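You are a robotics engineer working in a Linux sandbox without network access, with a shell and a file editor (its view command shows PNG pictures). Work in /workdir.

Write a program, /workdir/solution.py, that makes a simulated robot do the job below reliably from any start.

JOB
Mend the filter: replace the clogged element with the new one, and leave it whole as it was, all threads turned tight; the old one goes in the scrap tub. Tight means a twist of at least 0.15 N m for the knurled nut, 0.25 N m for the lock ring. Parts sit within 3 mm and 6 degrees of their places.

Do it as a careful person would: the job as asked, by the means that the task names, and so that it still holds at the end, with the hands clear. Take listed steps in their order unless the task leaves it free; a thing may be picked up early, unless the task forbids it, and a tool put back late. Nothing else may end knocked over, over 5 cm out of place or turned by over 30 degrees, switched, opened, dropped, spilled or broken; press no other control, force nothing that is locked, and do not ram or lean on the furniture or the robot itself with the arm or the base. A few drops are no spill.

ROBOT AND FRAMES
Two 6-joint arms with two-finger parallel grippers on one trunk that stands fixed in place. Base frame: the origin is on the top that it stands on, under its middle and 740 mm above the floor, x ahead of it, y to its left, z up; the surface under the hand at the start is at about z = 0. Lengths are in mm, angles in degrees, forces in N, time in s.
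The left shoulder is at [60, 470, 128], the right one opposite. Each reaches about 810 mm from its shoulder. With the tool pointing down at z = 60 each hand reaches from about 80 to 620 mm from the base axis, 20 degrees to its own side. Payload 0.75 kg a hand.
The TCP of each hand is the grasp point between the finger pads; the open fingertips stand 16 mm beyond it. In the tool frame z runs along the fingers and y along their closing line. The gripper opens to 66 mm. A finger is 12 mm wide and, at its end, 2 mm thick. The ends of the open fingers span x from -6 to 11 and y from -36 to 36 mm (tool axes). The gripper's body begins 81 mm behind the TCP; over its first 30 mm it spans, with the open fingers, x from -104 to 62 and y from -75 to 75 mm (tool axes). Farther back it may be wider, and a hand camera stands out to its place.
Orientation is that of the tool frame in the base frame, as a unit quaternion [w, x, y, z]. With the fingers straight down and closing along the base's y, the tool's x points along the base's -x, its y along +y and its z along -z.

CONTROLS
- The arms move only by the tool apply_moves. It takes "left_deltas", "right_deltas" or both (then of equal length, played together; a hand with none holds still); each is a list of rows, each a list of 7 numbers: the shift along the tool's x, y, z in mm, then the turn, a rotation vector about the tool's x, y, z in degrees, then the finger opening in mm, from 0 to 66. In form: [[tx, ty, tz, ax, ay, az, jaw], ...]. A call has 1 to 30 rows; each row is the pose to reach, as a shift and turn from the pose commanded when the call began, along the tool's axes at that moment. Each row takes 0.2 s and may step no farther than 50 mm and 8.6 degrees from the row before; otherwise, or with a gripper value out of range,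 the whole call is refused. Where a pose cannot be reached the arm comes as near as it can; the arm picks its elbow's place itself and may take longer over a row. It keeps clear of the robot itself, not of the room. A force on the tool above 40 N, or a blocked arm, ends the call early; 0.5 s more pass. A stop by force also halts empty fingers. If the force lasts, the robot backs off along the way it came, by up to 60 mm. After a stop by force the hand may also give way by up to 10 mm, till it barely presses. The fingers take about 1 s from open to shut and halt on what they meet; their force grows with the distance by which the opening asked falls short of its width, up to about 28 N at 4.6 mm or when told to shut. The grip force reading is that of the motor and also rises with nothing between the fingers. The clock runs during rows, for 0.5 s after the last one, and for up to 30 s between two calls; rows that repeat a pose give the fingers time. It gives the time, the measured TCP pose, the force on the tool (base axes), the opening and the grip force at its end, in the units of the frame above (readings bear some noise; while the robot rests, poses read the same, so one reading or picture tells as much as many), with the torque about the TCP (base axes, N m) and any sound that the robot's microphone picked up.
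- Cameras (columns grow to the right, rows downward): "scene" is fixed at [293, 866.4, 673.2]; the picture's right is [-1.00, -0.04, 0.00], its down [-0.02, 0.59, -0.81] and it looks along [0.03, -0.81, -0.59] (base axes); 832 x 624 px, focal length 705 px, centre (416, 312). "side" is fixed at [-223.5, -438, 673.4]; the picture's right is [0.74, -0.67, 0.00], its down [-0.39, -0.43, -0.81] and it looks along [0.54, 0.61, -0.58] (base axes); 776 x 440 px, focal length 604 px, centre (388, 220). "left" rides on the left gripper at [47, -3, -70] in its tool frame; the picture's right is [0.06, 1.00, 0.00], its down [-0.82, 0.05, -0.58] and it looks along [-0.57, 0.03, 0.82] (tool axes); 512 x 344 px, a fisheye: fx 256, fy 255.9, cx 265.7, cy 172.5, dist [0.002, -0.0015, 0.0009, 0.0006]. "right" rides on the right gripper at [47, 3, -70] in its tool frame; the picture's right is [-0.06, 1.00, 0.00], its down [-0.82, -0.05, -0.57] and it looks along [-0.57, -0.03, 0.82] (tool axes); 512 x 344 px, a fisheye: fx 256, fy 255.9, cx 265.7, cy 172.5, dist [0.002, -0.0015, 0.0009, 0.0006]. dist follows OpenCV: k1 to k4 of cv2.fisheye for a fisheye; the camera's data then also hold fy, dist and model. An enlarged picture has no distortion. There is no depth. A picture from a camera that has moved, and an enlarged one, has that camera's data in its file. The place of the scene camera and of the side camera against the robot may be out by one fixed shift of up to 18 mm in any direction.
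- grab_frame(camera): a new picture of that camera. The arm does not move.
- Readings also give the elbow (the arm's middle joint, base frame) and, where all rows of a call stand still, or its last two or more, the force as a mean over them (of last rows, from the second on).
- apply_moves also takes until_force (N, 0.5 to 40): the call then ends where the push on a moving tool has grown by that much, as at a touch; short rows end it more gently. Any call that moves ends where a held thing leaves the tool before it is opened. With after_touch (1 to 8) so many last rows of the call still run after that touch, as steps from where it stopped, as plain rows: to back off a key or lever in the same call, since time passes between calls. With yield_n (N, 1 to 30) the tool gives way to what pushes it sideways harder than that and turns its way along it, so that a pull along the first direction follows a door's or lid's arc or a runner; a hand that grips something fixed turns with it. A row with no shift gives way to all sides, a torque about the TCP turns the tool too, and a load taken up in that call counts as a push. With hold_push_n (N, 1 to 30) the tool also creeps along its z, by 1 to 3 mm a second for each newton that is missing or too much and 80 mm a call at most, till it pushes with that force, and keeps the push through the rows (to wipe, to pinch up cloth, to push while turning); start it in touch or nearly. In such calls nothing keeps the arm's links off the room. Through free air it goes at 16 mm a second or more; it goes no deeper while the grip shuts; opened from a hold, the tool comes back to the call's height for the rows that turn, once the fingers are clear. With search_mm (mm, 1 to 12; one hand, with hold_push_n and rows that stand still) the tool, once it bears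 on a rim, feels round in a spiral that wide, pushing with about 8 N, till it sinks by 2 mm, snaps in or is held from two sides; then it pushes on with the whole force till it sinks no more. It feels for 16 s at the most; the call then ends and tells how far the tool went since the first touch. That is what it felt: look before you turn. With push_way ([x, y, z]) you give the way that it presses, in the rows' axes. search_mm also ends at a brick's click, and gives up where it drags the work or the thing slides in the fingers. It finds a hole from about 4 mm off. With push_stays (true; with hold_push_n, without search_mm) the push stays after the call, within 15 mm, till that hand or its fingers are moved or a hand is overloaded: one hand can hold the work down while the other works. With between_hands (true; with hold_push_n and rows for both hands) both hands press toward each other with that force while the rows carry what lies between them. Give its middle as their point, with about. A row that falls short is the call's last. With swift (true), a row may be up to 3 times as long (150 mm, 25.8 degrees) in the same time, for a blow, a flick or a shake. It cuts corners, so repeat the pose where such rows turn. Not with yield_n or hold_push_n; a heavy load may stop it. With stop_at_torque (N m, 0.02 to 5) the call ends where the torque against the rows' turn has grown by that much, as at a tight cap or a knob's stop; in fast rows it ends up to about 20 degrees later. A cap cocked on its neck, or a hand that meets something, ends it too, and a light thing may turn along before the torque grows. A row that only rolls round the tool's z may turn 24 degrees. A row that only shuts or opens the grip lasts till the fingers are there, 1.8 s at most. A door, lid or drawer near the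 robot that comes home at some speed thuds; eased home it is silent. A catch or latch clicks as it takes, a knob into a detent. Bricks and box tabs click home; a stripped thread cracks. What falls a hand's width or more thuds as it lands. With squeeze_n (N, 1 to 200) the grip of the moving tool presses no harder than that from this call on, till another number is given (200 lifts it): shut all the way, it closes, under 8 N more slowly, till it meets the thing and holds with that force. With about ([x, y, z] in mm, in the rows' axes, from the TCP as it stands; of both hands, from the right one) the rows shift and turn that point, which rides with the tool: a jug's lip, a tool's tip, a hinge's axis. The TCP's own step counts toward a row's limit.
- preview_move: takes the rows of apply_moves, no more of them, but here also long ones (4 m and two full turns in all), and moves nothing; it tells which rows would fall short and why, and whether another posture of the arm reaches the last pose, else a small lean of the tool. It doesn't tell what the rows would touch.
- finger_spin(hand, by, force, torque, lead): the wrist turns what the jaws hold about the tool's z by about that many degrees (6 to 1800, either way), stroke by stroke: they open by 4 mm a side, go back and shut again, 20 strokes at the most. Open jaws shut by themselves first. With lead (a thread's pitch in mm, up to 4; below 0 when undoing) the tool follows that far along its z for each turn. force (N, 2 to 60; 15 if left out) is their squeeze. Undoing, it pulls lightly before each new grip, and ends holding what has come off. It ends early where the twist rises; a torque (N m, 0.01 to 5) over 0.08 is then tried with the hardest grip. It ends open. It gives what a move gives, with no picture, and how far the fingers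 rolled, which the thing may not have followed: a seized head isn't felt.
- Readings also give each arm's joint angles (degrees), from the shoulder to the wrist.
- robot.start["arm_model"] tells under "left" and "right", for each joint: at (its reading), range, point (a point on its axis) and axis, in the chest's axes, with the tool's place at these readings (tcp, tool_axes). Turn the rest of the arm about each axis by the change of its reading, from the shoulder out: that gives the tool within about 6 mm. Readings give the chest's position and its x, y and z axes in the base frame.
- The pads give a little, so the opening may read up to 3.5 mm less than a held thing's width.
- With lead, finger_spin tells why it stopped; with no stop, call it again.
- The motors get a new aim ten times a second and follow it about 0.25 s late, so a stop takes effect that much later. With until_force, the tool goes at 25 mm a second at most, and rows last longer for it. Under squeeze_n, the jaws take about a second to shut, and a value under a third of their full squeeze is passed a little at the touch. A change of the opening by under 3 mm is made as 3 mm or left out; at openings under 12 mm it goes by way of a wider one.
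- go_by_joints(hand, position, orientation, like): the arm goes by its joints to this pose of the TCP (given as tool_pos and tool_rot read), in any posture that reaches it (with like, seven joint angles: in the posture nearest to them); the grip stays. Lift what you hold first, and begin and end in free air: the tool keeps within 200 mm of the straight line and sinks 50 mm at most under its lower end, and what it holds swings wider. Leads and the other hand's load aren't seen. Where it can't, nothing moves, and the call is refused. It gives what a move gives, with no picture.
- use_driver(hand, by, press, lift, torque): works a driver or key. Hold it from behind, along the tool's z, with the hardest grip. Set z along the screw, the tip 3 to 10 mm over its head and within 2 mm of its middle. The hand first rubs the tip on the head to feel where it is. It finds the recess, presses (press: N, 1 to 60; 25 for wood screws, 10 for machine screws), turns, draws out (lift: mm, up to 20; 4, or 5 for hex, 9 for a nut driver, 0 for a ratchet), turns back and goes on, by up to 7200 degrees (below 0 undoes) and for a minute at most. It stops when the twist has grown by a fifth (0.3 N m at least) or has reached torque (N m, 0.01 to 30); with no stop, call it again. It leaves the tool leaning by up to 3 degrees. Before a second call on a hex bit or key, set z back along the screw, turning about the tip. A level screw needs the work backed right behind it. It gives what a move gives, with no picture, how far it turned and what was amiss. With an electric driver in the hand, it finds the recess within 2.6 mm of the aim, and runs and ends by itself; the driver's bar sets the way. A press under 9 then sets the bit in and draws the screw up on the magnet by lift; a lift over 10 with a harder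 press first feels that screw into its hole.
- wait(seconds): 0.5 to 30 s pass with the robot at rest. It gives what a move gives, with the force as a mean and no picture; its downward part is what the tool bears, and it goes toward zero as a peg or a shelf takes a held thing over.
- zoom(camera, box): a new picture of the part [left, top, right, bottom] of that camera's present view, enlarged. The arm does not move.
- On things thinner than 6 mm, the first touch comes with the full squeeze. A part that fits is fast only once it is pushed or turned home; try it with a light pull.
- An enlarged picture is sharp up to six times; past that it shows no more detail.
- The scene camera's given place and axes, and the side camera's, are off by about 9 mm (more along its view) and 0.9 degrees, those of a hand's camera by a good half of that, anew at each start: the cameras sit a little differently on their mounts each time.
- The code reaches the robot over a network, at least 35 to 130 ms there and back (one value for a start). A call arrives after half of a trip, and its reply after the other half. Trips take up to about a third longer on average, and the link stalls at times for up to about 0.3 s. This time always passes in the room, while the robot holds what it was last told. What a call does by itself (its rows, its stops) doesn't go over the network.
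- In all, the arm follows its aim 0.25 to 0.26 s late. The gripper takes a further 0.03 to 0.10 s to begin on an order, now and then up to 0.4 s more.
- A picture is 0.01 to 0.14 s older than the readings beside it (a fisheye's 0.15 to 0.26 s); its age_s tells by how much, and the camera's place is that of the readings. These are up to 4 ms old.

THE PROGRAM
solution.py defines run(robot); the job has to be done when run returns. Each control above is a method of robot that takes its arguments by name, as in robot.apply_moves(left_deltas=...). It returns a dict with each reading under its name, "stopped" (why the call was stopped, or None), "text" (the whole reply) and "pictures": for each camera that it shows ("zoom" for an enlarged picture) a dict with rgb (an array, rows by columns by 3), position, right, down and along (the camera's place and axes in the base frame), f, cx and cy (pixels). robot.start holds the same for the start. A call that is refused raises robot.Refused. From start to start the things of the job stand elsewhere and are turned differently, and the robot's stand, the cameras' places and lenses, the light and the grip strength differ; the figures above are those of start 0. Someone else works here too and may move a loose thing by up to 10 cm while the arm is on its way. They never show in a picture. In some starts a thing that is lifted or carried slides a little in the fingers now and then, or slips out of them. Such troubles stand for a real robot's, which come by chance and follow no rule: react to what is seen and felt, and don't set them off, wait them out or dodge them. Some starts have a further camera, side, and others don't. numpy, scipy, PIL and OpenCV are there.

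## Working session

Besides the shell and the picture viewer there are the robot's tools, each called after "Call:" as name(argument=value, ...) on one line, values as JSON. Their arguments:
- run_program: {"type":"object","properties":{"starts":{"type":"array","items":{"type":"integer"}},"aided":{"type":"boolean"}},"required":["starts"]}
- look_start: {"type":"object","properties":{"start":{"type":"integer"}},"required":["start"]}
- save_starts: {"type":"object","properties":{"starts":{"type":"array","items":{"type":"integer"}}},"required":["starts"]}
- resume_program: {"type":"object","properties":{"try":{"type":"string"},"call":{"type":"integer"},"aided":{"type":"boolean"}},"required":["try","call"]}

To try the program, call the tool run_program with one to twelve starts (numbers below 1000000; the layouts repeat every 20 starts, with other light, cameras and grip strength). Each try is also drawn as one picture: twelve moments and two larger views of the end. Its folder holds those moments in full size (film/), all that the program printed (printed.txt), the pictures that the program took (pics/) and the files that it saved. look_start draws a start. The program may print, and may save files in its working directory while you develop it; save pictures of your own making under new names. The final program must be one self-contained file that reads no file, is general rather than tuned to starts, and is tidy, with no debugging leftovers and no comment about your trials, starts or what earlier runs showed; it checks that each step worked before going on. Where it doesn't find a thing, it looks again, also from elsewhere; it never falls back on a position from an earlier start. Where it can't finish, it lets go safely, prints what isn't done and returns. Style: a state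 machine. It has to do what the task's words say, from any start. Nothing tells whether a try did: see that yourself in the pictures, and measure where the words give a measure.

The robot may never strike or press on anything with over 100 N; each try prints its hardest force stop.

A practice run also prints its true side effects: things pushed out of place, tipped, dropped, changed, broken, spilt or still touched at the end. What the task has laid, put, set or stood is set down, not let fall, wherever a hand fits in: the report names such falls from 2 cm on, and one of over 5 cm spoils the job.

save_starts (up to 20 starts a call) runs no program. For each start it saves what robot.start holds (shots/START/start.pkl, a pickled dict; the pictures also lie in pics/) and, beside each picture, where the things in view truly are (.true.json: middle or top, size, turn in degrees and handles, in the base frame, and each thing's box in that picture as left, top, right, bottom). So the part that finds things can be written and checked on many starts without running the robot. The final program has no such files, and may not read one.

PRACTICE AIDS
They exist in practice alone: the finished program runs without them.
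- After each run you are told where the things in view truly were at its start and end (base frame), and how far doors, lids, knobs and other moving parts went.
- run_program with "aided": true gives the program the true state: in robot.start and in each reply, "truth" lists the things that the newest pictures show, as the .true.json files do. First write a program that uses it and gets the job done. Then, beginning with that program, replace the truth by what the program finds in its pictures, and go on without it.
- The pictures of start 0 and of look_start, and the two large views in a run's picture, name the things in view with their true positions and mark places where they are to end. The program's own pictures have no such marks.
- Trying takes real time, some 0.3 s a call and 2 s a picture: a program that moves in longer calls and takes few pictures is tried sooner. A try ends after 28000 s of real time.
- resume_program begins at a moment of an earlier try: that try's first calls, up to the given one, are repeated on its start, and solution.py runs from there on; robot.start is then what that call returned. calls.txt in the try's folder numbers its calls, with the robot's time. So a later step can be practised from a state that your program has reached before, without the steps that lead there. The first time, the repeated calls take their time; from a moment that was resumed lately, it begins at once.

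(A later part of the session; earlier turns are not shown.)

```bash
cd /workdir && wc -l src/*.py dev/*.py && cat src/a_geom.py src/b_vision.py
```

```text
   160 src/a_geom.py
   189 src/b_vision.py
   218 src/c_things.py
   324 src/d_arm.py
   236 src/e_hands.py
   316 src/f_job.py
    43 dev/cal1.py
    52 dev/cal2.py
    35 dev/cal3.py
    40 dev/cal4.py
     5 dev/cls.py
    27 dev/e1.py
    43 dev/e10.py
    31 dev/e11.py
    28 dev/e2.py
    21 dev/e3.py
    34 dev/e4.py
    25 dev/e5.py
    31 dev/e6.py
    24 dev/e7.py
    25 dev/e8.py
    30 dev/e9.py
    33 dev/fing.py
   110 dev/hooks.py
    18 dev/id.py
     9 dev/id2.py
    73 dev/lib0.py
    13 dev/mos.py
    35 dev/off.py
   163 dev/px.py
    11 dev/s1.py
     2 dev/s2.py
    27 dev/s3.py
    21 dev/sag.py
     8 dev/sub.py
    66 dev/vis0.py
  2526 total
"""Replaces the clogged element of the air filter.

A state machine (Job) takes the filter apart, swaps the element and builds the filter up again. The hand cameras
first measure the arms' own errors on the filter; after that all poses are true ones, in mm and degrees.
"""
import heapq
from collections import Counter, namedtuple
from itertools import product

import cv2
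import numpy as np

UP = np.array([0., 0., 1.])
UPRIGHT = np.eye(3)
DOWN = np.diag([-1., 1., -1.])      # the tool with its fingers straight down
OPEN = 66.

Pose = namedtuple('Pose', 'p R')


class Setback(Exception):
    """A step did not work."""


# ---------------------------------------------------------------- geometry

def turn(vec):
    """Rotation matrix of a rotation vector in degrees."""
    return cv2.Rodrigues(np.radians(np.asarray(vec, float)))[0]


def turn_of(R):
    """Rotation vector, in degrees, of a rotation matrix."""
    w = np.array([R[2, 1] - R[1, 2], R[0, 2] - R[2, 0], R[1, 0] - R[0, 1]]) / 2
    s, c = np.linalg.norm(w), (np.trace(R) - 1) / 2
    if s < 1e-6 and c < 0:
        return np.degrees(cv2.Rodrigues(R)[0].ravel())
    return np.degrees(w * np.arctan2(s, c) / max(s, 1e-12))


def from_quat(q):
    w, *v = np.array(q, float) / np.linalg.norm(q)
    s = np.linalg.norm(v)
    return turn(np.array(v) * np.degrees(2 * np.arctan2(s, w)) / max(s, 1e-12))


def to_quat(R):
    v = np.radians(turn_of(R))
    a = np.linalg.norm(v)
    return [float(np.cos(a / 2)), *map(float, v * np.sin(a / 2) / max(a, 1e-12))]


def nearest_rotation(M):
    U, _, V = np.linalg.svd(M)
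    return U @ V


def facing(yaw, tilt=0., roll=0.):
    """Tool orientation with the fingers down, raised by tilt toward the heading yaw, and rolled about themselves."""
    return turn([0, 0, yaw]) @ turn([0, -tilt, 0]) @ turn([0, 0, roll]) @ DOWN


def heading(v):
    return float(np.degrees(np.arctan2(v[1], v[0])))


def along(yaw):
    return np.array([np.cos(np.radians(yaw)), np.sin(np.radians(yaw)), 0.])


def wrap(angle):
    return (angle + 180) % 360 - 180


def unit(v):
    return v / (np.linalg.norm(v, axis=-1, keepdims=True) + 1e-12)


def at(xy, z):
    return np.array([xy[0], xy[1], z], float)


def flat(v):
    """Horizontal length."""
    return np.hypot(v[..., 0], v[..., 1])


def around(count):
    """Horizontal unit vectors, evenly spread."""
    angles = np.arange(count) * 2 * np.pi / count
    return np.c_[np.cos(angles), np.sin(angles), np.zeros(count)]


def table_grid(step):
    x, y = np.mgrid[-90:800:step, -600:800:step]
    return np.dstack([x, y, 0 * x]).astype(float)


def solve(residual, x, sigma, soft=None, centre=None, rounds=4):
    """Gauss-Newton fit with a prior of width sigma; residuals beyond soft count ever less.

    Returns the fit and its information matrix."""
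    x, sigma = np.array(x, float), np.asarray(sigma, float)
    centre = np.zeros(len(x)) if centre is None else centre
    steps = np.diag(np.minimum(sigma, 1) * 0.01)
    for _ in range(rounds):
        r = residual(x)
        J = np.array([(residual(x + d) - r) / d.sum() for d in steps]).T
        w = np.ones(len(r)) if soft is None else 1 / (1 + (r / soft) ** 2)
        H = J.T @ (J * w[:, None]) + np.diag(sigma ** -2.)
        x = x - np.linalg.solve(H, J.T @ (w * r) + (x - centre) / sigma ** 2)
    return x, H


class Chain:
    """Kinematics of one arm, from the model that the robot gives."""

    def __init__(self, model, chest):
        self.live = [k for k, a in enumerate(model['axis']) if any(a)]
        self.home = np.array(model['at'])[self.live]
        self.range = np.array(model['range'])[self.live]
        self.points = np.array(model['point'])[self.live] + chest
        self.axes = unit(np.array(model['axis'])[self.live])
        self.tcp = np.array(model['tcp']) + chest
        self.tool = nearest_rotation(np.array(model['tool_axes']).T)
        self.shoulder = self.points[1]

    def frames(self, q):
        R, t, points, axes = np.eye(3), np.zeros(3), [], []
        for point, axis, angle in zip(self.points, self.axes, q - self.home):
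            points.append(R @ point + t)
            axes.append(R @ axis)
            Q = turn(axis * angle)
            t, R = t + R @ (point - Q @ point), R @ Q
        return R @ self.tcp + t, R @ self.tool, np.array(points), np.array(axes)

    def pose(self, q):
        return Pose(*self.frames(q)[:2])

    def joints(self, p, R, q):
        """Joint angles near q for the pose, or None if there are none."""
        for _ in range(40):
            p1, R1, points, axes = self.frames(q)
            e = np.r_[p - p1, 3 * turn_of(R @ R1.T)]
            if np.abs(e).max() < 0.005:
                return q
            J = np.r_[np.radians(np.cross(axes, p1 - points)).T, 3 * axes.T]
            dq = np.linalg.solve(J.T @ J + 1e-3 * np.eye(6), J.T @ e)
            q = q + dq * min(1, 20 / np.abs(dq).max())
        return None

    def weight(self, q):
        """Rough gravity torque on each joint, in N m."""
        p, R, P, A = self.frames(q)
        masses = ((0.8, 0.3 * P[1] + 0.7 * P[2], 2), (0.8, (P[2] + P[4]) / 2, 3), (0.9, p - R @ [15, 0, 105], 6))
        torque = np.zeros(6)
        for mass, c, n in masses:
            d = (c - P[:n]) * mass * 9.81e-3
            torque[:n] += d[:, 0] * A[:n, 1] - d[:, 1] * A[:n, 0]
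        return torque


# ---------------------------------------------------------------- pictures

# Colours as tests on log red/green (u), log blue/green (v) and log brightness (w), each against the table's, and on
# hue and chroma, the angle and the distance from white. Glare marks the pixels whose red is cut off.
Tones = namedtuple('Tones', 'u v w hue chroma glare')
COLOURS = {
    'table': lambda t: (np.hypot(t.u, t.v) < 0.13) & (t.w > -0.8),
    'black': lambda t: t.w < -0.75,
    'dim': lambda t: t.w < -0.4,
    'white': lambda t: (t.chroma < 0.14) & (t.w > -0.45),
    'blue': lambda t: (t.v > 0.25) & (t.u < 0.15),
    'deep blue': lambda t: (t.v > 0.53) & (t.u < 0.15),
    'orange': lambda t: (t.chroma > 0.2) & (t.hue < -28) & (t.hue > -68 - 14 * t.glare),
    'brass': lambda t: (t.chroma > 0.25) & (t.hue < -68) & (t.hue > -115),
    'red': lambda t: (t.chroma > 0.36) & (np.abs(t.hue) < 18),
    'brown': lambda t: (t.u > 0.31) & (t.u < 0.66) & (np.abs(t.v) < 0.2) & (t.w < 0) | (t.w < -0.75) & (t.u > 0.1),
}


class Camera:
    """Projection of one picture."""

    def __init__(self, picture):
        self.f = picture['f']
        self.centre = np.array([picture['cx'], picture['cy']]) - 0.5
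        self.size = np.array(picture['rgb'].shape[1::-1])
        self.fisheye = picture.get('model') == 'fisheye'
        self.p = np.array(picture['position'], float)
        self.R = nearest_rotation(np.array([picture['right'], picture['down'], picture['along']]).T)

    def project(self, points):
        d = (points - self.p) @ self.R
        if self.fisheye:
            r = np.hypot(d[..., :1], d[..., 1:2]) + 1e-9
            return self.centre + self.f * d[..., :2] / r * np.arctan2(r, d[..., 2:])
        return self.centre + self.f * d[..., :2] / np.maximum(d[..., 2:], 1)

    def shows(self, pixels, margin=0):
        return ((pixels >= margin) & (pixels <= self.size - 1 - margin)).all(-1)


class View(Camera):
    """A picture with its colours classed."""

    def __init__(self, picture):
        super().__init__(picture)
        self.image = picture['rgb'].astype(np.float32)
        log = np.log(cv2.GaussianBlur(self.image, (0, 0), 0.8) + 8)
        tones = np.dstack([log[..., 0] - log[..., 1], log[..., 2] - log[..., 1], log[..., 1]])
        green = (tones[..., 0] < -0.12) & (np.abs(tones[..., 1] + 0.15) < 0.25) & (tones[..., 2] > 3.7)
        u, v, w = (tones - (np.median(tones[green], axis=0) if green.sum() > 50 else [-0.3, -0.2, 4.7])).transpose(2, 0, 1)
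        self.tones = Tones(u, v, w, np.degrees(np.arctan2(v - 0.1, u - 0.24)), np.hypot(v - 0.1, u - 0.24), self.image[..., 0] > 245)
        self.masks = {}

    def mask(self, name):
        """Pixels of a colour, as 'blue' or 'not blue'."""
        if name not in self.masks:
            if name.startswith('not '):
                self.masks[name] = 1 - self.mask(name[4:])
            else:
                self.masks[name] = COLOURS[name](self.tones).astype(np.float32)
        return self.masks[name]

    @staticmethod
    def sample(image, pixels):
        xy = pixels.reshape(-1, 2).astype(np.float32)
        rows = np.resize(xy, (len(xy) // 1000 + 1, 1000, 2))
        values = cv2.remap(image, rows, None, cv2.INTER_LINEAR, borderMode=cv2.BORDER_CONSTANT)
        return values.reshape(-1, *image.shape[2:])[:len(xy)].reshape(*pixels.shape[:-1], *image.shape[2:])

    def colour_at(self, name, points):
        return self.sample(self.mask(name), self.project(points))

    def edges(self, pixels, normals, inside, outside, reach):
        """Shifts along the normals to the edge between two colours, and where there is one."""
        steps = np.arange(-reach - 6, reach + 6.01, 0.5)
        lines = pixels[:, None] + normals[:, None] * steps[:, None]
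        k = np.arange(12, len(steps) - 12)
        a, b = (np.cumsum(self.sample(self.mask(c), lines), 1) for c in (inside, outside))
        fits = np.minimum(a[:, k - 3] - a[:, k - 9], b[:, k + 9] - b[:, k + 3]) > 3.6
        rgb = self.sample(self.image, lines)
        contrast = np.linalg.norm(rgb[:, k + 2] - rgb[:, k - 2], axis=2)
        best = k[np.argmax(fits * (contrast + 20) * (1 - 0.3 * np.abs(steps[k]) / reach), 1)]
        profile = rgb[np.arange(len(best))[:, None], best[:, None] + np.arange(-7, 8)]
        inner = profile[:, :4].mean(1, keepdims=True)
        jump = profile[:, -4:].mean(1, keepdims=True) - inner
        share = ((profile[:, 3:12] - inner) * jump).sum(2) / ((jump ** 2).sum(2) + 1e-6)
        shifts = steps[best] + (4.5 - np.clip(share, 0, 1).sum(1)) / 2
        return shifts, fits.any(1) & self.shows(pixels + normals * shifts[:, None], 6)


# ---------------------------------------------------------------- outlines

class Edge:
    """Points along an outline, with tangents, outward directions and the colours on its two sides."""

    def __init__(self, points, tangents, outward, inside, outside):
        self.points = points
        self.tangents, self.outward = (np.broadcast_to(v, points.shape) for v in (tangents, outward))
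        self.inside, self.outside = inside, outside

    def where(self, keep):
        return Edge(self.points[keep], self.tangents[keep], self.outward[keep], self.inside, self.outside)


def line(a, b, outward, count, inside, outside):
    a, b = np.array(a, float), np.array(b, float)
    points = a + (b - a) * (np.arange(count)[:, None] + 0.5) / count
    return Edge(points, unit(b - a), np.array(outward, float), inside, outside)


def circle(radius, z, inside, outside, count=72):
    out = around(count)
    return Edge(radius * out + z * UP, np.cross(UP, out), out, inside, outside)


def facing_eye(edge, eye):
    return ((eye - edge.points) * edge.outward).sum(1) > 0


def cylinder(eye, radius, foot, top, inside, outside):
    """Silhouette of a cylinder about the z axis, seen from eye: its top rim, its foot's rim and its two sides."""
    upper, lower = circle(radius, top, inside, outside), circle(radius, foot, inside, outside)
    edges = [upper.where(facing_eye(upper, eye) != (eye[2] > top)), lower.where(facing_eye(lower, eye) != (eye[2] < foot))]
    if flat(eye) > 1.1 * radius:
        for side in (1, -1):
            out = along(heading(eye) + side * np.degrees(np.arccos(radius / flat(eye))))
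            count = int(np.clip((top - foot) / 2, 3, 24))
            edges.append(line(at(radius * out, foot), at(radius * out, top), out, count, inside, outside))
    return edges


def finger_outline(gap):
    """Silhouette of the two fingertips, in the tool frame."""
    edges = []
    for side in (1, -1):
        y = side * gap / 2
        edges += [line([7.2, y, 16], [-1, y, 16], [0, -side, 0], 12, 'black', 'not black'),
                  line([8.5, y + side * 0.1, 15], [13.1, y + side * 2, 0.3], [1, 0, 0], 12, 'black', 'not black'),
                  line([-2.1, y, 15], [-6, y, -8], [0, -side, 0], 16, 'black', 'not black')]
    return edges


class Fit:
    """Pose of an outline fitted to a view. Shifts count along the frame's axes, turns about its pivot."""

    def __init__(self, view, outline, start, sigma, doubt, frame=UPRIGHT, pivot=0.):
        """Sigma bounds the three shifts and the three turns; edges are sought within doubt mm at first."""
        self.view, self.frame, self.start = view, frame, start
        self.pivot = pivot * start.R[:, 2]
        self.x = np.zeros(6)
        scale = view.f / np.linalg.norm(start.p + self.pivot - view.p)
        widest = max(doubt * scale, 5)
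        for reach in np.geomspace(widest, 4, int(np.log2(widest)) + 1).round():
            points, pixels, normals = self.measure(outline, reach)
            noise = max(0.5, reach / 6)
            self.x, self.information = solve(
                lambda x: ((self.pixels(points, x) - pixels) * normals).sum(1) / noise, self.x, sigma, soft=1, rounds=3)
        self.misses = np.abs(((self.pixels(points, self.x) - pixels) * normals).sum(1))
        self.count = int((self.misses < max(1.5, 0.3 * scale)).sum())
        self.share = self.count / max(self.tried, 1)
        self.p, self.R = self.pose(self.x)

    def pose(self, x):
        p, R = self.start
        Q = turn(self.frame @ x[3:])
        return Pose(p + self.frame @ x[:3] + self.pivot - Q @ self.pivot, Q @ R)

    def pixels(self, points, x):
        p, R = self.pose(x)
        return self.view.project(p + points @ R.T)

    def measure(self, outline, reach):
        p, R = self.pose(self.x)
        found, self.tried = [(np.zeros((0, 3)), np.zeros((0, 2)), np.zeros((0, 2)))], 0
        for edge in outline(R.T @ (self.view.p - p)):
            edge = edge.where(self.view.shows(self.pixels(edge.points, self.x), 6))
            if not len(edge.points):
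                continue
            pixels = self.pixels(edge.points, self.x)
            normals = unit(self.pixels(edge.points + 0.1 * edge.tangents, self.x) - pixels)[:, ::-1] * [1, -1]
            outward = self.pixels(edge.points + 0.1 * edge.outward, self.x) - pixels
            normals *= np.sign((normals * outward).sum(1))[:, None]
            shifts, seen = self.view.edges(pixels, normals, edge.inside, edge.outside, reach)
            found.append((edge.points[seen], (pixels + normals * shifts[:, None])[seen], normals[seen]))
            self.tried += len(pixels)
        return map(np.concatenate, zip(*found))
```

```bash
cd /workdir && cat src/c_things.py
```

```text
# ---------------------------------------------------------------- things

DISC = np.array([[x, y, 0] for x, y in product(np.linspace(-1, 1, 41), repeat=2) if x * x + y * y <= 1])


class Thing:
    """Something to be found in pictures. Its frame has its origin in the middle of its foot, and z up.

    Its marks are groups of points that show a certain colour from most sides."""

    rests = [Pose(np.zeros(3), UPRIGHT)]        # the ways it can rest on the table
    doubt, sigma = 6, [6, 6, .4, .01, .01, .01]

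    def corners(self, pose, margin=0.):
        rim = (self.radius + margin) * around(8)
        return pose.p + np.vstack([rim, rim + self.height * UP]) @ pose.R.T

    def columns(self, pose):
        """The room it takes, as upright cylinders: x, y, radius and top."""
        return [[*pose.p[:2], self.radius, self.height]]

    def missing(self, view, pose):
        """Whether the view shows bare table where it should be."""
        return view.colour_at('table', pose.p + self.marks[0][0] @ pose.R.T).mean() > 0.6

    def guesses(self, view, spots, rests):
        """The likeliest poses in a view, on one of the spots."""
        ranked = []
        for rest in rests:
            marks = [(rest.p + points @ rest.R.T, colour) for points, colour in self.marks]
            near = spots[view.colour_at(marks[0][1], spots + marks[0][0][0]) > 0.5]
            scores = np.prod([view.colour_at(colour, near[:, None] + points).mean(1) for points, colour in marks], axis=0)
            for _ in range(3):
                if len(near) and scores.max() > 0.1:
                    beside = flat(near - near[scores.argmax()]) < self.radius
                    peak = near[beside & (scores > 0.95 * scores.max())].mean(0)
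                    ranked.append((scores.max(), Pose(peak + rest.p, rest.R)))
                    scores[beside] = 0
        return [pose for _, pose in sorted(ranked, key=lambda entry: -entry[0])[:4]]

    def fit(self, view, pose):
        return Fit(view, self.outline, pose, self.sigma, self.doubt, pivot=self.height / 2)


class Filter(Thing):
    """The whole filter, known by its blue base plate and by the lid of its guard."""

    name, radius, height = 'filter', 84, 176
    rests = [Pose(np.zeros(3), turn([0, 0, yaw])) for yaw in range(-90, 90, 10)]
    doubt, sigma = 20, [20, 20, 20, 4, 4, 6]
    marks = [(18 * around(12) + 167 * UP, 'orange'),
             (np.array([[s * x, r * y, z] for x, y, z in ((46, 50, 10), (25, 52, 10), (8, 64, 5), (8, 77, 5))
                        for s, r in product((1, -1), repeat=2)]), 'blue'),
             (np.array([[s * x, r * y, 0] for x, y in ((30, 74), (68, 0), (68, 40)) for s, r in product((1, -1), repeat=2)]), 'table')]

    def corners(self, pose, margin=0.):
        points = [[s * x, r * y, z] for x, y, z in ((55, 60, 0), (11, 83, 0), (22, 22, 170)) for s, r in product((1, -1), repeat=2)]
        return pose.p + (points + margin * np.sign(points) * [1, 1, 0]) @ pose.R.T

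    def plate(self, eye):
        """Silhouette of the base plate and of its two tabs."""
        edges = []

        def face(a, b, out, height, count):
            z = 0 if (eye[:2] - a) @ out > 0 else height
            edge = line(at(a, z), at(b, z), at(out, 0), count, 'blue', 'table')
            sight = np.abs(edge.points[:, None] + unit(eye - edge.points)[:, None] * np.arange(5, 200, 5)[:, None])
            hidden = (sight < [48, 32, 33]).all(2) | (sight < [32, 32, 53]).all(2) | (sight < [24, 24, 170]).all(2)
            edges.append(edge.where(~hidden.any(1)))

        (x, y, z), (tab_x, tab_y, tab_z) = (54.3, 59.2, 9.9), (11.25, 81.4, 4.7)
        for s in (1, -1):
            face([s * x, 3 - y], [s * x, y - 3], [s, 0], z, 30)
            face([2 - tab_x, s * tab_y], [tab_x - 2, s * tab_y], [0, s], tab_z, 8)
            for r in (1, -1):
                face([r * (tab_x + 3), s * y], [r * (x - 3), s * y], [0, s], z, 12)
                face([r * tab_x, s * (y + 3)], [r * tab_x, s * (tab_y - 2)], [r, 0], tab_z, 6)
        return edges

    def outline(self, eye):
        rim, hole = circle(25.9, 167.35, 'orange', 'not orange', 90), circle(10.85, 167.35, 'not orange', 'orange', 40)
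        return self.plate(eye) + [rim.where(~facing_eye(rim, eye)), hole.where(facing_eye(hole, eye))]


class Tub(Thing):
    name, radius, height, floor = 'scrap tub', 88, 45, 4
    rests = [Pose(np.zeros(3), turn([0, 0, yaw])) for yaw in range(0, 90, 15)]
    doubt, sigma = 12, [10, 10, .01, .01, .01, 10]
    square = around(16) / np.abs(around(16)).max(1, keepdims=True)
    marks = [(np.vstack([55 * square + 45 * UP, 55 * square]), 'red'), (np.vstack([75 * square + 45 * UP, 75 * square]), 'table')]

    def corners(self, pose, margin=0.):
        rim = (65 + margin) * self.square[2::4]
        return pose.p + np.vstack([rim, rim + self.height * UP]) @ pose.R.T

    def outline(self, eye):
        faces = [(65 * out, 50 * np.cross(UP, out), out, 0.5 if eye @ out > 65 else 45) for out in around(4)]
        return [line(at(middle - half, z), at(middle + half, z), out, 20, 'red', 'table') for middle, half, out, z in faces]

    def columns(self, pose):
        wall = 61 * around(48) / np.abs(around(48)).max(1, keepdims=True)
        return [[x, y, 5, self.height] for x, y, _ in pose.p + wall @ pose.R.T]


class Part(Thing):
    """A round part of the filter."""

    def __init__(self, name, colour, radius, height, seat, hold, tilts, squeeze, pad=3.):
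        self.name, self.colour, self.radius, self.height = name, colour, radius, height
        self.seat = seat        # height of its foot in the whole filter
        self.hold = hold        # height above its foot at which the pads take it
        self.pad = np.array([pad, 0, 10])       # the point between the pads, in the tool frame, that takes its axis
        self.tilts, self.squeeze = tilts, squeeze
        self.width = 2 * radius
        inner, outer = 0.65 * radius * around(8), (radius + 5) * around(12)
        self.marks = [(np.vstack([inner + height * UP, inner]), colour), (np.vstack([outer + height * UP, outer]), 'table')]

    def outline(self, eye, outside='table'):
        return cylinder(eye, self.radius, 0.4, self.height - 0.4, self.colour, outside)

    def free_outline(self, eye):
        """The outline against any background, with the part off the table."""
        return self.outline(eye, 'not ' + self.colour)


class Guard(Part):
    def outline(self, eye, outside='table'):
        hole = circle(10.85, self.height, 'not orange', 'orange', 40)
        return cylinder(eye, self.radius, 0, self.height, 'orange', outside)[:2] + [hole.where(facing_eye(hole, eye))]


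class Bowl(Part):
    """The bowl is clear: what shows is its brass drain, and the lock ring round its foot."""

    HANG = 9.       # how far the ring hangs below the foot of the lifted bowl

    def __init__(self, *args):
        super().__init__(*args)
        self.width = 44
        self.marks = [(np.vstack([[0, 0, 106], 3.5 * around(6) + 104 * UP]), 'brass'), (26.5 * around(16) + 19 * UP, 'dim'),
                      (36 * around(12), 'table')]

    def outline(self, eye, outside='table', hang=0.):
        drain = cylinder(eye, 7, 100, 105.5, 'brass', 'not brass') + cylinder(eye, 3.7, 105.5, 111.7, 'brass', 'not brass')[:1]
        return drain + cylinder(eye, 29.3, -hang, 18.5 - hang, 'dim', outside)[1:]

    def free_outline(self, eye):
        return self.outline(eye, 'table', self.HANG)


FILTER, TUB = Filter(), Tub()
GUARD = Guard('bowl guard', 'orange', 25.9, 92.2, 75.15, 73, (12, 25), 28)
BOWL = Bowl('bowl', 'brass', 29.5, 112, 64, 78, (12, 25), 20)
NUT = Part('knurled nut', 'brass', 12.2, 13, 139, 8.5, (0, 15, 30), 20, pad=0.5)
BAFFLE = Part('baffle disc', 'deep blue', 17.5, 12, 127, 7.5, (0, 15, 30), 20)
SEAL = Part('end seal', 'red', 13.5, 9, 118, 7.5, (0, 15, 30), 18)
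OLD = Part('clogged element', 'brown', 14.05, 36, 82, 20, (0, 15, 30, 45), 20)
NEW = Part('new element', 'white', 14.05, 36, 82, 20, (0, 15, 30, 45), 20)
RING = namedtuple('Ring', 'width hold pitch squeeze swings')(59, 65.5, 2, 25, (22, 112))


class Bench:
    """What stands where."""

    CELL = 15.

    def __init__(self):
        self.cells, self.spots = table_grid(self.CELL), table_grid(4.).reshape(-1, 3)
        self.bare = np.zeros(self.cells.shape[:2], bool)
        self.clutter = np.zeros((0, 4))
        self.filter = None
        self.stack = [OLD, SEAL, BAFFLE, NUT, BOWL, GUARD]      # the parts on the filter, from below
        self.places = {}                                        # the poses of the things on the table

    def record(self, view):
        """Notes where the view shows bare table. The rest counts as clutter, the higher the wider it is."""
        near = flat(self.cells - view.p) < 2 * view.p[2]
        self.bare |= near & (view.colour_at('table', self.cells[:, :, None] + 4 * around(4)).min(2) > 0.5)
        for thing, pose in [(FILTER, self.filter), *self.places.items()]:
            self.bare |= flat(self.cells - pose.p) < thing.radius + 12
        depth = cv2.distanceTransform((~self.bare).astype(np.uint8), cv2.DIST_L2, 3) * self.CELL
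        rim = (depth > 0) & (depth < 130)
        self.clutter = np.c_[self.cells[rim][:, :2], np.full(rim.sum(), 8.), np.minimum(10 + 2.5 * depth[rim], 270)]

    def known_columns(self, but=None):
        x, y, _ = self.filter.p
        columns = [[x, y, 82, 12], [x, y, 60, 55], [x, y, 30, 177] if BOWL in self.stack else [x, y, 18, 152], [x, y, 30, 75]]
        return np.array(columns + [c for thing, pose in self.places.items() if thing is not but for c in thing.columns(pose)])

    def columns(self, but=None):
        return np.vstack([self.known_columns(but), self.clutter])

    def hides(self, eye, point, thing):
        """Whether another known thing stands at a point or before it."""
        sight, columns = point + (eye - point) * np.linspace(0, 1, 80)[:, None], self.known_columns(thing)
        return bool(((flat(sight[:, None, :2] - columns[:, :2]) < columns[:, 2]) & (sight[:, 2:] < columns[:, 3])).any())

    def locate(self, view, thing, near=None, within=0.):
        """The best fit of a thing in a view, anywhere or near a pose; None if the view does not show it."""
        if near is None:
            guesses = thing.guesses(view, self.spots[flat(self.spots - view.p) < 3 * view.p[2]], thing.rests)
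        else:
            plane = view.R if thing is FILTER else UPRIGHT      # the filter is fixed: what is in doubt is the camera's aim
            guesses = thing.guesses(view, near.p + within * DISC @ plane.T, [Pose(np.zeros(3), near.R)])
        fits = [thing.fit(view, pose) for pose in guesses]
        fits = [fit for fit in fits if fit.count > 25 and fit.share > 0.45
                and (thing is FILTER or not self.hides(view.p, fit.p + thing.height * fit.R[:, 2], thing))]
        return max(fits, key=lambda fit: fit.count, default=None)


def clearance(balls, columns):
    """The least distance between balls (x, y, z, radius) and upright columns (x, y, radius, top)."""
    near = columns[((columns[:, :2] > balls[:, :2].min(0) - 110) & (columns[:, :2] < balls[:, :2].max(0) + 110)).all(1)]
    beside, above = flat(balls[:, None, :2] - near[:, :2]) - near[:, 2], balls[:, 2:3] - near[:, 3]
    distance = np.where((beside > 0) & (above > 0), np.hypot(beside, above), np.maximum(beside, above))
    return float((distance - balls[:, 3:]).min(initial=100))
```

```bash
cd /workdir && cat src/d_arm.py
```

```text
# ---------------------------------------------------------------- arms

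Load = namedtuple('Load', 'part foot tilt')     # a held part, its foot in the tool frame, the tool's tilt that keeps it upright


class Arm:
    """One arm with its camera. Poses are true ones: the readings, corrected by what the camera has measured."""

    SAG = np.array([0, .15, .14, .8, .1, 0])               # degrees a joint gives per N m
    STICK = np.array([.35, .17, .3, .2, .36, .35])         # degrees a joint lags by its friction
    STICK_UNDER_LOAD = np.array([0, .074, .07, 0, 0, 0])   # and more per N m
    BODY = np.array([[x, y, -81, 0] for x in np.linspace(-104, 62, 8) for y in np.linspace(-75, 75, 7)]
                    + [[x, y, -111, 0] for x in (-104, -20, 62) for y in (-75, 0, 75)] + [[52, 0, -72, 20], [0, 0, -145, 55]])

    def __init__(self, robot, side, bench):
        self.robot, self.side, self.bench = robot, side, bench
        self.chain = Chain(robot.start['arm_model'][side], robot.start['chest position'])
        self.offset, self.bias = np.zeros(6), np.zeros(6)
        self.take(robot.start)
        self.lens = Camera(robot.start['pictures'][side])
        self.given_mount = self.mount = Pose(self.R.T @ (self.lens.p - self.p), self.R.T @ self.lens.R)
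        self.jaw, self.load = OPEN, None
        self.accept()

    # -- readings

    def take(self, reply):
        def reading(name):
            return reply[f'{self.side}_{name}']

        rough = np.array(reading('joint angles'))[self.chain.live]
        fine = self.chain.joints(np.array(reading('tool_pos')), from_quat(reading('tool_rot')), rough)
        self.q = rough if fine is None else fine
        self.gap, self.moment = reading('finger_gap'), np.array(reading('moment'))
        return reply

    def pose(self, q):
        return self.chain.pose(q + self.offset)

    @property
    def p(self):
        return self.pose(self.q).p

    @property
    def R(self):
        return self.pose(self.q).R

    @property
    def goal(self):
        return self.pose(self.aim)

    @property
    def foot(self):
        """Where the foot of the held part is."""
        return self.p + self.R @ self.load.foot

    def bearing(self, p):
        """The heading from the shoulder to a point."""
        return heading(p - self.chain.shoulder)

    def command(self, q):
        """The pose to ask for, so that the joints come to read q."""
        return self.chain.pose(q - self.SAG * self.chain.weight(q) + self.bias)

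    def accept(self):
        """Takes the present posture as the aim, after a call that has ended somewhere of its own."""
        self.aim, self.asked, self.exact = self.q, self.command(self.q), False

    def resync(self):
        """In free air, makes the robot's commanded pose known again."""
        if not self.exact:
            like = np.zeros(7)
            like[self.chain.live] = self.aim
            self.asked = p, R = self.command(self.aim)
            self.take(self.robot.go_by_joints(hand=self.side, position=p.tolist(), orientation=to_quat(R), like=like.tolist()))
            self.exact = True

    # -- planning

    def posture(self, p, R, near=None, margin=4):
        """Joint readings for a true pose, or None if it is out of reach or the wrist is nearly straight there."""
        if near is None:
            reach = self.bearing(p) - self.bearing(self.chain.tcp)
            near = np.array([self.chain.home[0] + wrap(reach) * self.chain.axes[0][2], 15, 55, 0, 90, 0])
            near[5] = turn_of(R @ self.chain.pose(near).R.T) @ self.chain.frames(near)[3][5]
        q = self.chain.joints(p, R, near + self.offset)
        if q is None:
            return None
        q = wrap(q - self.offset)
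        low, high = self.chain.range.T
        return q if ((q > low + margin) & (q < high - margin)).all() and min(q[2], q[4]) > 3 * margin + 6 else None

    def along_poses(self, q, poses):
        """The postures that lead on from q through the poses, or None."""
        postures = []
        for p, R in poses:
            q = self.posture(p, R, q, margin=1)
            if q is None:
                return None
            postures.append(q)
        return postures

    def line(self, q, end, step=25.):
        """The postures along a straight line from q to end, about step mm apart, or None."""
        p0, p1 = self.pose(q).p, self.pose(end).p
        count = int(max(np.linalg.norm(p1 - p0) / step, np.abs(end - q).max() / 6)) + 1
        shares = np.arange(1, count + 1) / count
        if step > 10 and count > 2:
            shares = np.arange(1, count + 3) / (count + 2)
            shares -= 0.1 * np.sin(2 * np.pi * shares)
        postures = self.along_poses(q, [(p0 + (p1 - p0) * s, self.pose(q + (end - q) * s).R) for s in shares])
        return postures if postures and np.abs(postures[-1] - end).max() < 1 else None

    def balls(self, q, gap, load=None):
        """The fingers, the hand, the forearm and the load as balls: x, y, z and radius."""
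        p, R, origins, _ = self.chain.frames(q + self.offset)
        tool = [[3 + s * (6 + 0.1 * back), r * (gap / 2 + 3 + 0.4 * back), 16 - back, 0]
                for back in (0, 12, 25, 40, 58, 78) for s, r in product((1, -1), repeat=2)]
        if load:
            corners = load.part.corners(Pose(load.foot, facing(0, load.tilt).T))
            tool += np.c_[corners, np.zeros(len(corners))].tolist()
        balls = np.vstack([tool, self.BODY])
        balls[:, :3] = p + balls[:, :3] @ R.T
        return np.vstack([balls, [[*(origins[4] + (origins[2] - origins[4]) * s), 42] for s in (0, 0.15, 0.3, 0.45)]])

    def route(self, end):
        """Postures that lead to the posture end in a few straight lines, clear of all things."""
        columns, start = self.bench.columns(), self.aim
        gap = self.gap if self.load else max(self.gap, self.jaw)

        def room(q):
            balls = self.balls(q, gap, self.load)
            return min(clearance(balls, columns), (balls[:, 2] - balls[:, 3]).min())

        ends = [(self.pose(q), room(q)) for q in (start, end)]

        def is_clear(q):
            needed = min(20, *(own + 0.2 * np.linalg.norm(self.pose(q).p - pose.p) for pose, own in ends))
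            return room(q) > needed - 4

        nodes, highest = [start, end], max(pose.p[2] for pose, _ in ends)
        for (p, R), _ in ends:
            yaw = self.bearing(p)
            shifts = [0 * UP] + [-reach * along(yaw + angle) for reach, angle in ((50, 0), (120, 0), (110, 50), (110, -50), (220, 25), (220, -25))]
            stops = [at(p + shift, z) for z in (p[2] + 25, 110, 200, 280, highest + 15) if z > p[2] + 10 for shift in shifts]
            nodes += [q for q in (self.posture(stop, R) for stop in stops) if q is not None and is_clear(q)]
        points = [self.pose(q).p for q in nodes]

        queue, reached = [(0., 0., 0, 0)], {}
        while queue and 1 not in reached:
            _, length, node, parent = heapq.heappop(queue)
            if node in reached:
                continue
            stretch = self.line(nodes[parent], nodes[node]) if node else []
            if stretch is not None and all(map(is_clear, stretch)):
                reached[node] = reached.get(parent, []) + stretch
                for other, point in enumerate(points):
                    total = length + np.linalg.norm(point - points[node]) + 40
                    heapq.heappush(queue, (total + np.linalg.norm(points[1] - point) + 40 * (other != 1), total, other, node))
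        return reached.get(1)

    # -- motion

    def friction(self):
        return self.STICK + self.STICK_UNDER_LOAD * np.abs(self.chain.weight(self.aim))

    def apply(self, rows, **options):
        return self.take(self.robot.apply_moves(**{f'{self.side}_deltas': rows}, **options))['stopped']

    def play(self, postures, **options):
        """Runs through the postures, one row each or more."""
        poses = [self.asked]
        for q in postures:
            (p0, R0), (p, R) = poses[-1], self.command(q)
            spin = turn_of(R0.T @ R)
            count = int(max(np.linalg.norm(p - p0) / 48, np.linalg.norm(spin) / 8.4)) + 1
            poses += [Pose(p0 + (p - p0) * k / count, R0 @ turn(spin * k / count)) for k in range(1, count + 1)]
        for first in range(1, len(poses), 30):
            (p0, R0), part = self.asked, poses[first:first + 30]
            rows = [[*map(float, R0.T @ (p - p0)), *map(float, turn_of(R0.T @ R)), float(self.jaw)] for p, R in part]
            stopped = self.apply(rows, **options)
            self.asked = part[-1]
            (p, R), (p1, R1) = self.asked, self.command(self.q)
            if stopped or np.linalg.norm(p - p1) > 40 or np.linalg.norm(turn_of(R.T @ R1)) > 9:
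                self.accept()
                raise Setback(stopped or f'the {self.side} arm fell short')

    def follow(self, postures, **options):
        """Moves through the postures; each joint is led by as much as its friction holds it back."""
        if postures is None:
            raise Setback(f'the {self.side} arm finds no way')
        led, lead, friction = [], np.zeros(6), self.friction()
        for before, q in zip([self.aim] + postures, postures):
            lead = np.clip(lead + (q - before) / 0.1, -1, 1)
            led.append(q + lead * friction)
        self.aim = postures[-1]
        self.play(led + [led[-1], self.aim], **options)

    def move(self, p, R=None, step=25., **options):
        """Moves in a straight line, by about step mm a row."""
        end = self.posture(p, self.goal.R, self.aim, margin=1) if R is None else self.posture(p, R, margin=2)
        self.follow(None if end is None else self.line(self.aim, end, step), **options)

    def travel(self, p, R):
        """Moves to a pose by a way that is clear of all things."""
        end = self.posture(p, R)
        self.follow(None if end is None else self.route(end))

    def carry(self, foot, step=25.):
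        """Moves the foot of the held part in a straight line to a point."""
        self.move(foot - self.goal.R @ self.load.foot, step=step)

    def roll(self, angle, step=23., **options):
        """Rolls the wrist; with the fingers down, an angle above 0 turns anticlockwise as seen from above."""
        count = int(abs(angle) / step) + 1
        rows = [[0., 0., 0., 0., 0., float(-angle * min(k / count, 1)), float(self.jaw)] for k in range(1, count + 2)]
        stopped = self.apply(rows, **options)
        if stopped:
            self.accept()
            raise Setback(stopped)
        self.asked = Pose(self.asked.p, self.asked.R @ turn([0, 0, -angle]))
        self.aim = self.aim - np.eye(6)[5] * angle * np.sign(self.chain.axes[5] @ self.chain.tool[:, 2])

    def settle(self, across=0.6, height=1.0, point=np.zeros(3)):
        """In free air, nudges the joints through their friction till a point of the tool is at its goal."""
        for _ in range(10):
            (p, R, origins, axes), (goal_p, goal_R) = self.chain.frames(self.q + self.offset), self.goal
            miss, error = goal_p + goal_R @ point - p - R @ point, self.aim - self.q
            if flat(miss) < across and abs(miss[2]) < height and np.abs(error[3:]).max() < 0.6:
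                break
            J = np.radians(np.cross(axes, p + R @ point - origins)).T
            error[3:] *= np.abs(error[3:]) > 0.4
            error[:3] = np.linalg.solve(J[:, :3].T @ J[:, :3] + np.eye(3), J[:, :3].T @ (miss - J[:, 3:] @ error[3:]))
            error = np.clip(error * (np.abs(error) > 0.04), -1.5, 1.5)
            self.bias = np.clip(self.bias + 0.25 * error, -1, 1)
            self.play([self.aim + np.sign(error) * 1.2 * self.friction() + error, self.aim])

    def set_jaw(self, gap, **options):
        """Opens or shuts the fingers and waits till they rest."""
        self.jaw = min(gap, OPEN)
        for _ in range(4):
            before = self.gap
            self.play([self.aim] * 3, **options)
            if abs(self.gap - before) < 0.3 or abs(self.gap - self.jaw) < 0.5:
                break

    # -- camera

    def camera_pose(self, q):
        p, R = self.pose(q)
        return Pose(p + R @ self.mount.p, R @ self.mount.R)

    def look(self, points=None):
        """An enlarged picture of the points, or the whole view."""
        self.take(self.robot.wait(seconds=0.5))
        self.lens.p, self.lens.R = self.camera_pose(self.q)
        if points is None:
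            view = View(self.robot.grab_frame(camera=self.side)['pictures'][self.side])
        else:
            pixels = self.lens.project(points)
            low = np.clip(pixels.min(0) - 10, 0, self.lens.size - 60)
            high = np.clip(pixels.max(0) + 10, low + 60, self.lens.size)
            view = View(self.robot.zoom(camera=self.side, box=[*map(float, low), *map(float, high)])['pictures']['zoom'])
        view.p, view.R = self.camera_pose(self.q)
        return view


class Calibration:
    """Finds the errors of an arm's joint readings and of its camera's mount from sightings of a landmark and of the fingers."""

    def __init__(self, arm, thing, guess, doubt):
        self.arm, self.thing, self.guess = arm, thing, guess
        self.spread = np.array([3, 1.5, 1.5, 4, 2, 4, 3, 3, 6, .7, .7, .7, doubt, doubt, 4])
        self.errors, self.sightings = np.zeros(15), []

    def landmark(self, errors=None):
        x = self.errors if errors is None else errors
        return Pose(at(self.guess.p[:2] + x[12:14], 0), turn([0, 0, heading(self.guess.R[:, 0]) + x[14]]))

    def mount(self, errors):
        return Pose(self.arm.given_mount.p + errors[6:9], turn(errors[9:12]) @ self.arm.given_mount.R)

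    def residual(self, errors):
        rows, mount = [], self.mount(errors)
        for q, seen, height, weight, of_fingers in self.sightings:
            p, R = self.arm.chain.pose(q + errors[:6])
            origin, axes = (p, R) if of_fingers else self.landmark(errors)
            rows.append(weight @ np.r_[p + R @ (mount.p + mount.R @ seen.p) - origin - height * axes[:, 2],
                                       turn_of(R @ mount.R @ seen.R @ axes.T)])
        return np.concatenate(rows)

    def note(self, fit, of_fingers=False):
        """Adds a sighting from the present posture and corrects the arm."""
        arm, view = self.arm, fit.view
        slack = [.15] * 3 + [1] * 3 if of_fingers else [.5] * 3 + [.12] * 3
        weight = np.linalg.inv(np.linalg.cholesky(2 * np.linalg.inv(fit.information) + np.diag(slack) ** 2))
        height = np.linalg.norm(fit.pivot)
        seen = Pose(view.R.T @ (fit.p + height * fit.R[:, 2] - view.p), view.R.T @ fit.R)
        self.sightings.append((arm.q, seen, height, weight, of_fingers))
        self.errors = solve(self.residual, self.errors, self.spread, soft=3 if len(self.sightings) > 3 else None)[0]
        arm.offset, arm.mount = self.errors[:6], self.mount(self.errors)

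    def sight_fingers(self):
        arm = self.arm
        view = arm.look(arm.p + np.array([[14, 44, 0], [14, -44, 0], [8, 0, 27], [-8, 42, -8], [-8, -42, -8]]) @ arm.R.T)
        fit = Fit(view, lambda eye: finger_outline(arm.gap), Pose(arm.p, arm.R), [4, 4, 7, .3, .3, .3], 9)
        if fit.count < 35:
            raise Setback(f'the {arm.side} camera does not show its fingers')
        self.note(fit, of_fingers=True)

    def sight(self, pose=None, outline=None):
        """Sights the landmark, near a rough pose or where the sightings so far put it."""
        sigma, doubt = ([20, 20, 20, 4, 4, 6], 14) if pose else ([3, 3, 3, .6, .6, .6], 6)
        pose = pose or self.landmark()
        view = self.arm.look(self.thing.corners(pose, doubt + 3))
        fit = Fit(view, outline or self.thing.outline, pose, sigma, doubt, pivot=0.85 * self.thing.height)
        if fit.count > 40 and fit.share > 0.4:
            self.note(fit)

    def check(self, count):
        if len(self.sightings) < count or np.percentile(np.abs(self.residual(self.errors)), 85) > 4:
            raise Setback(f'the sightings of the {self.thing.name} do not agree')
```

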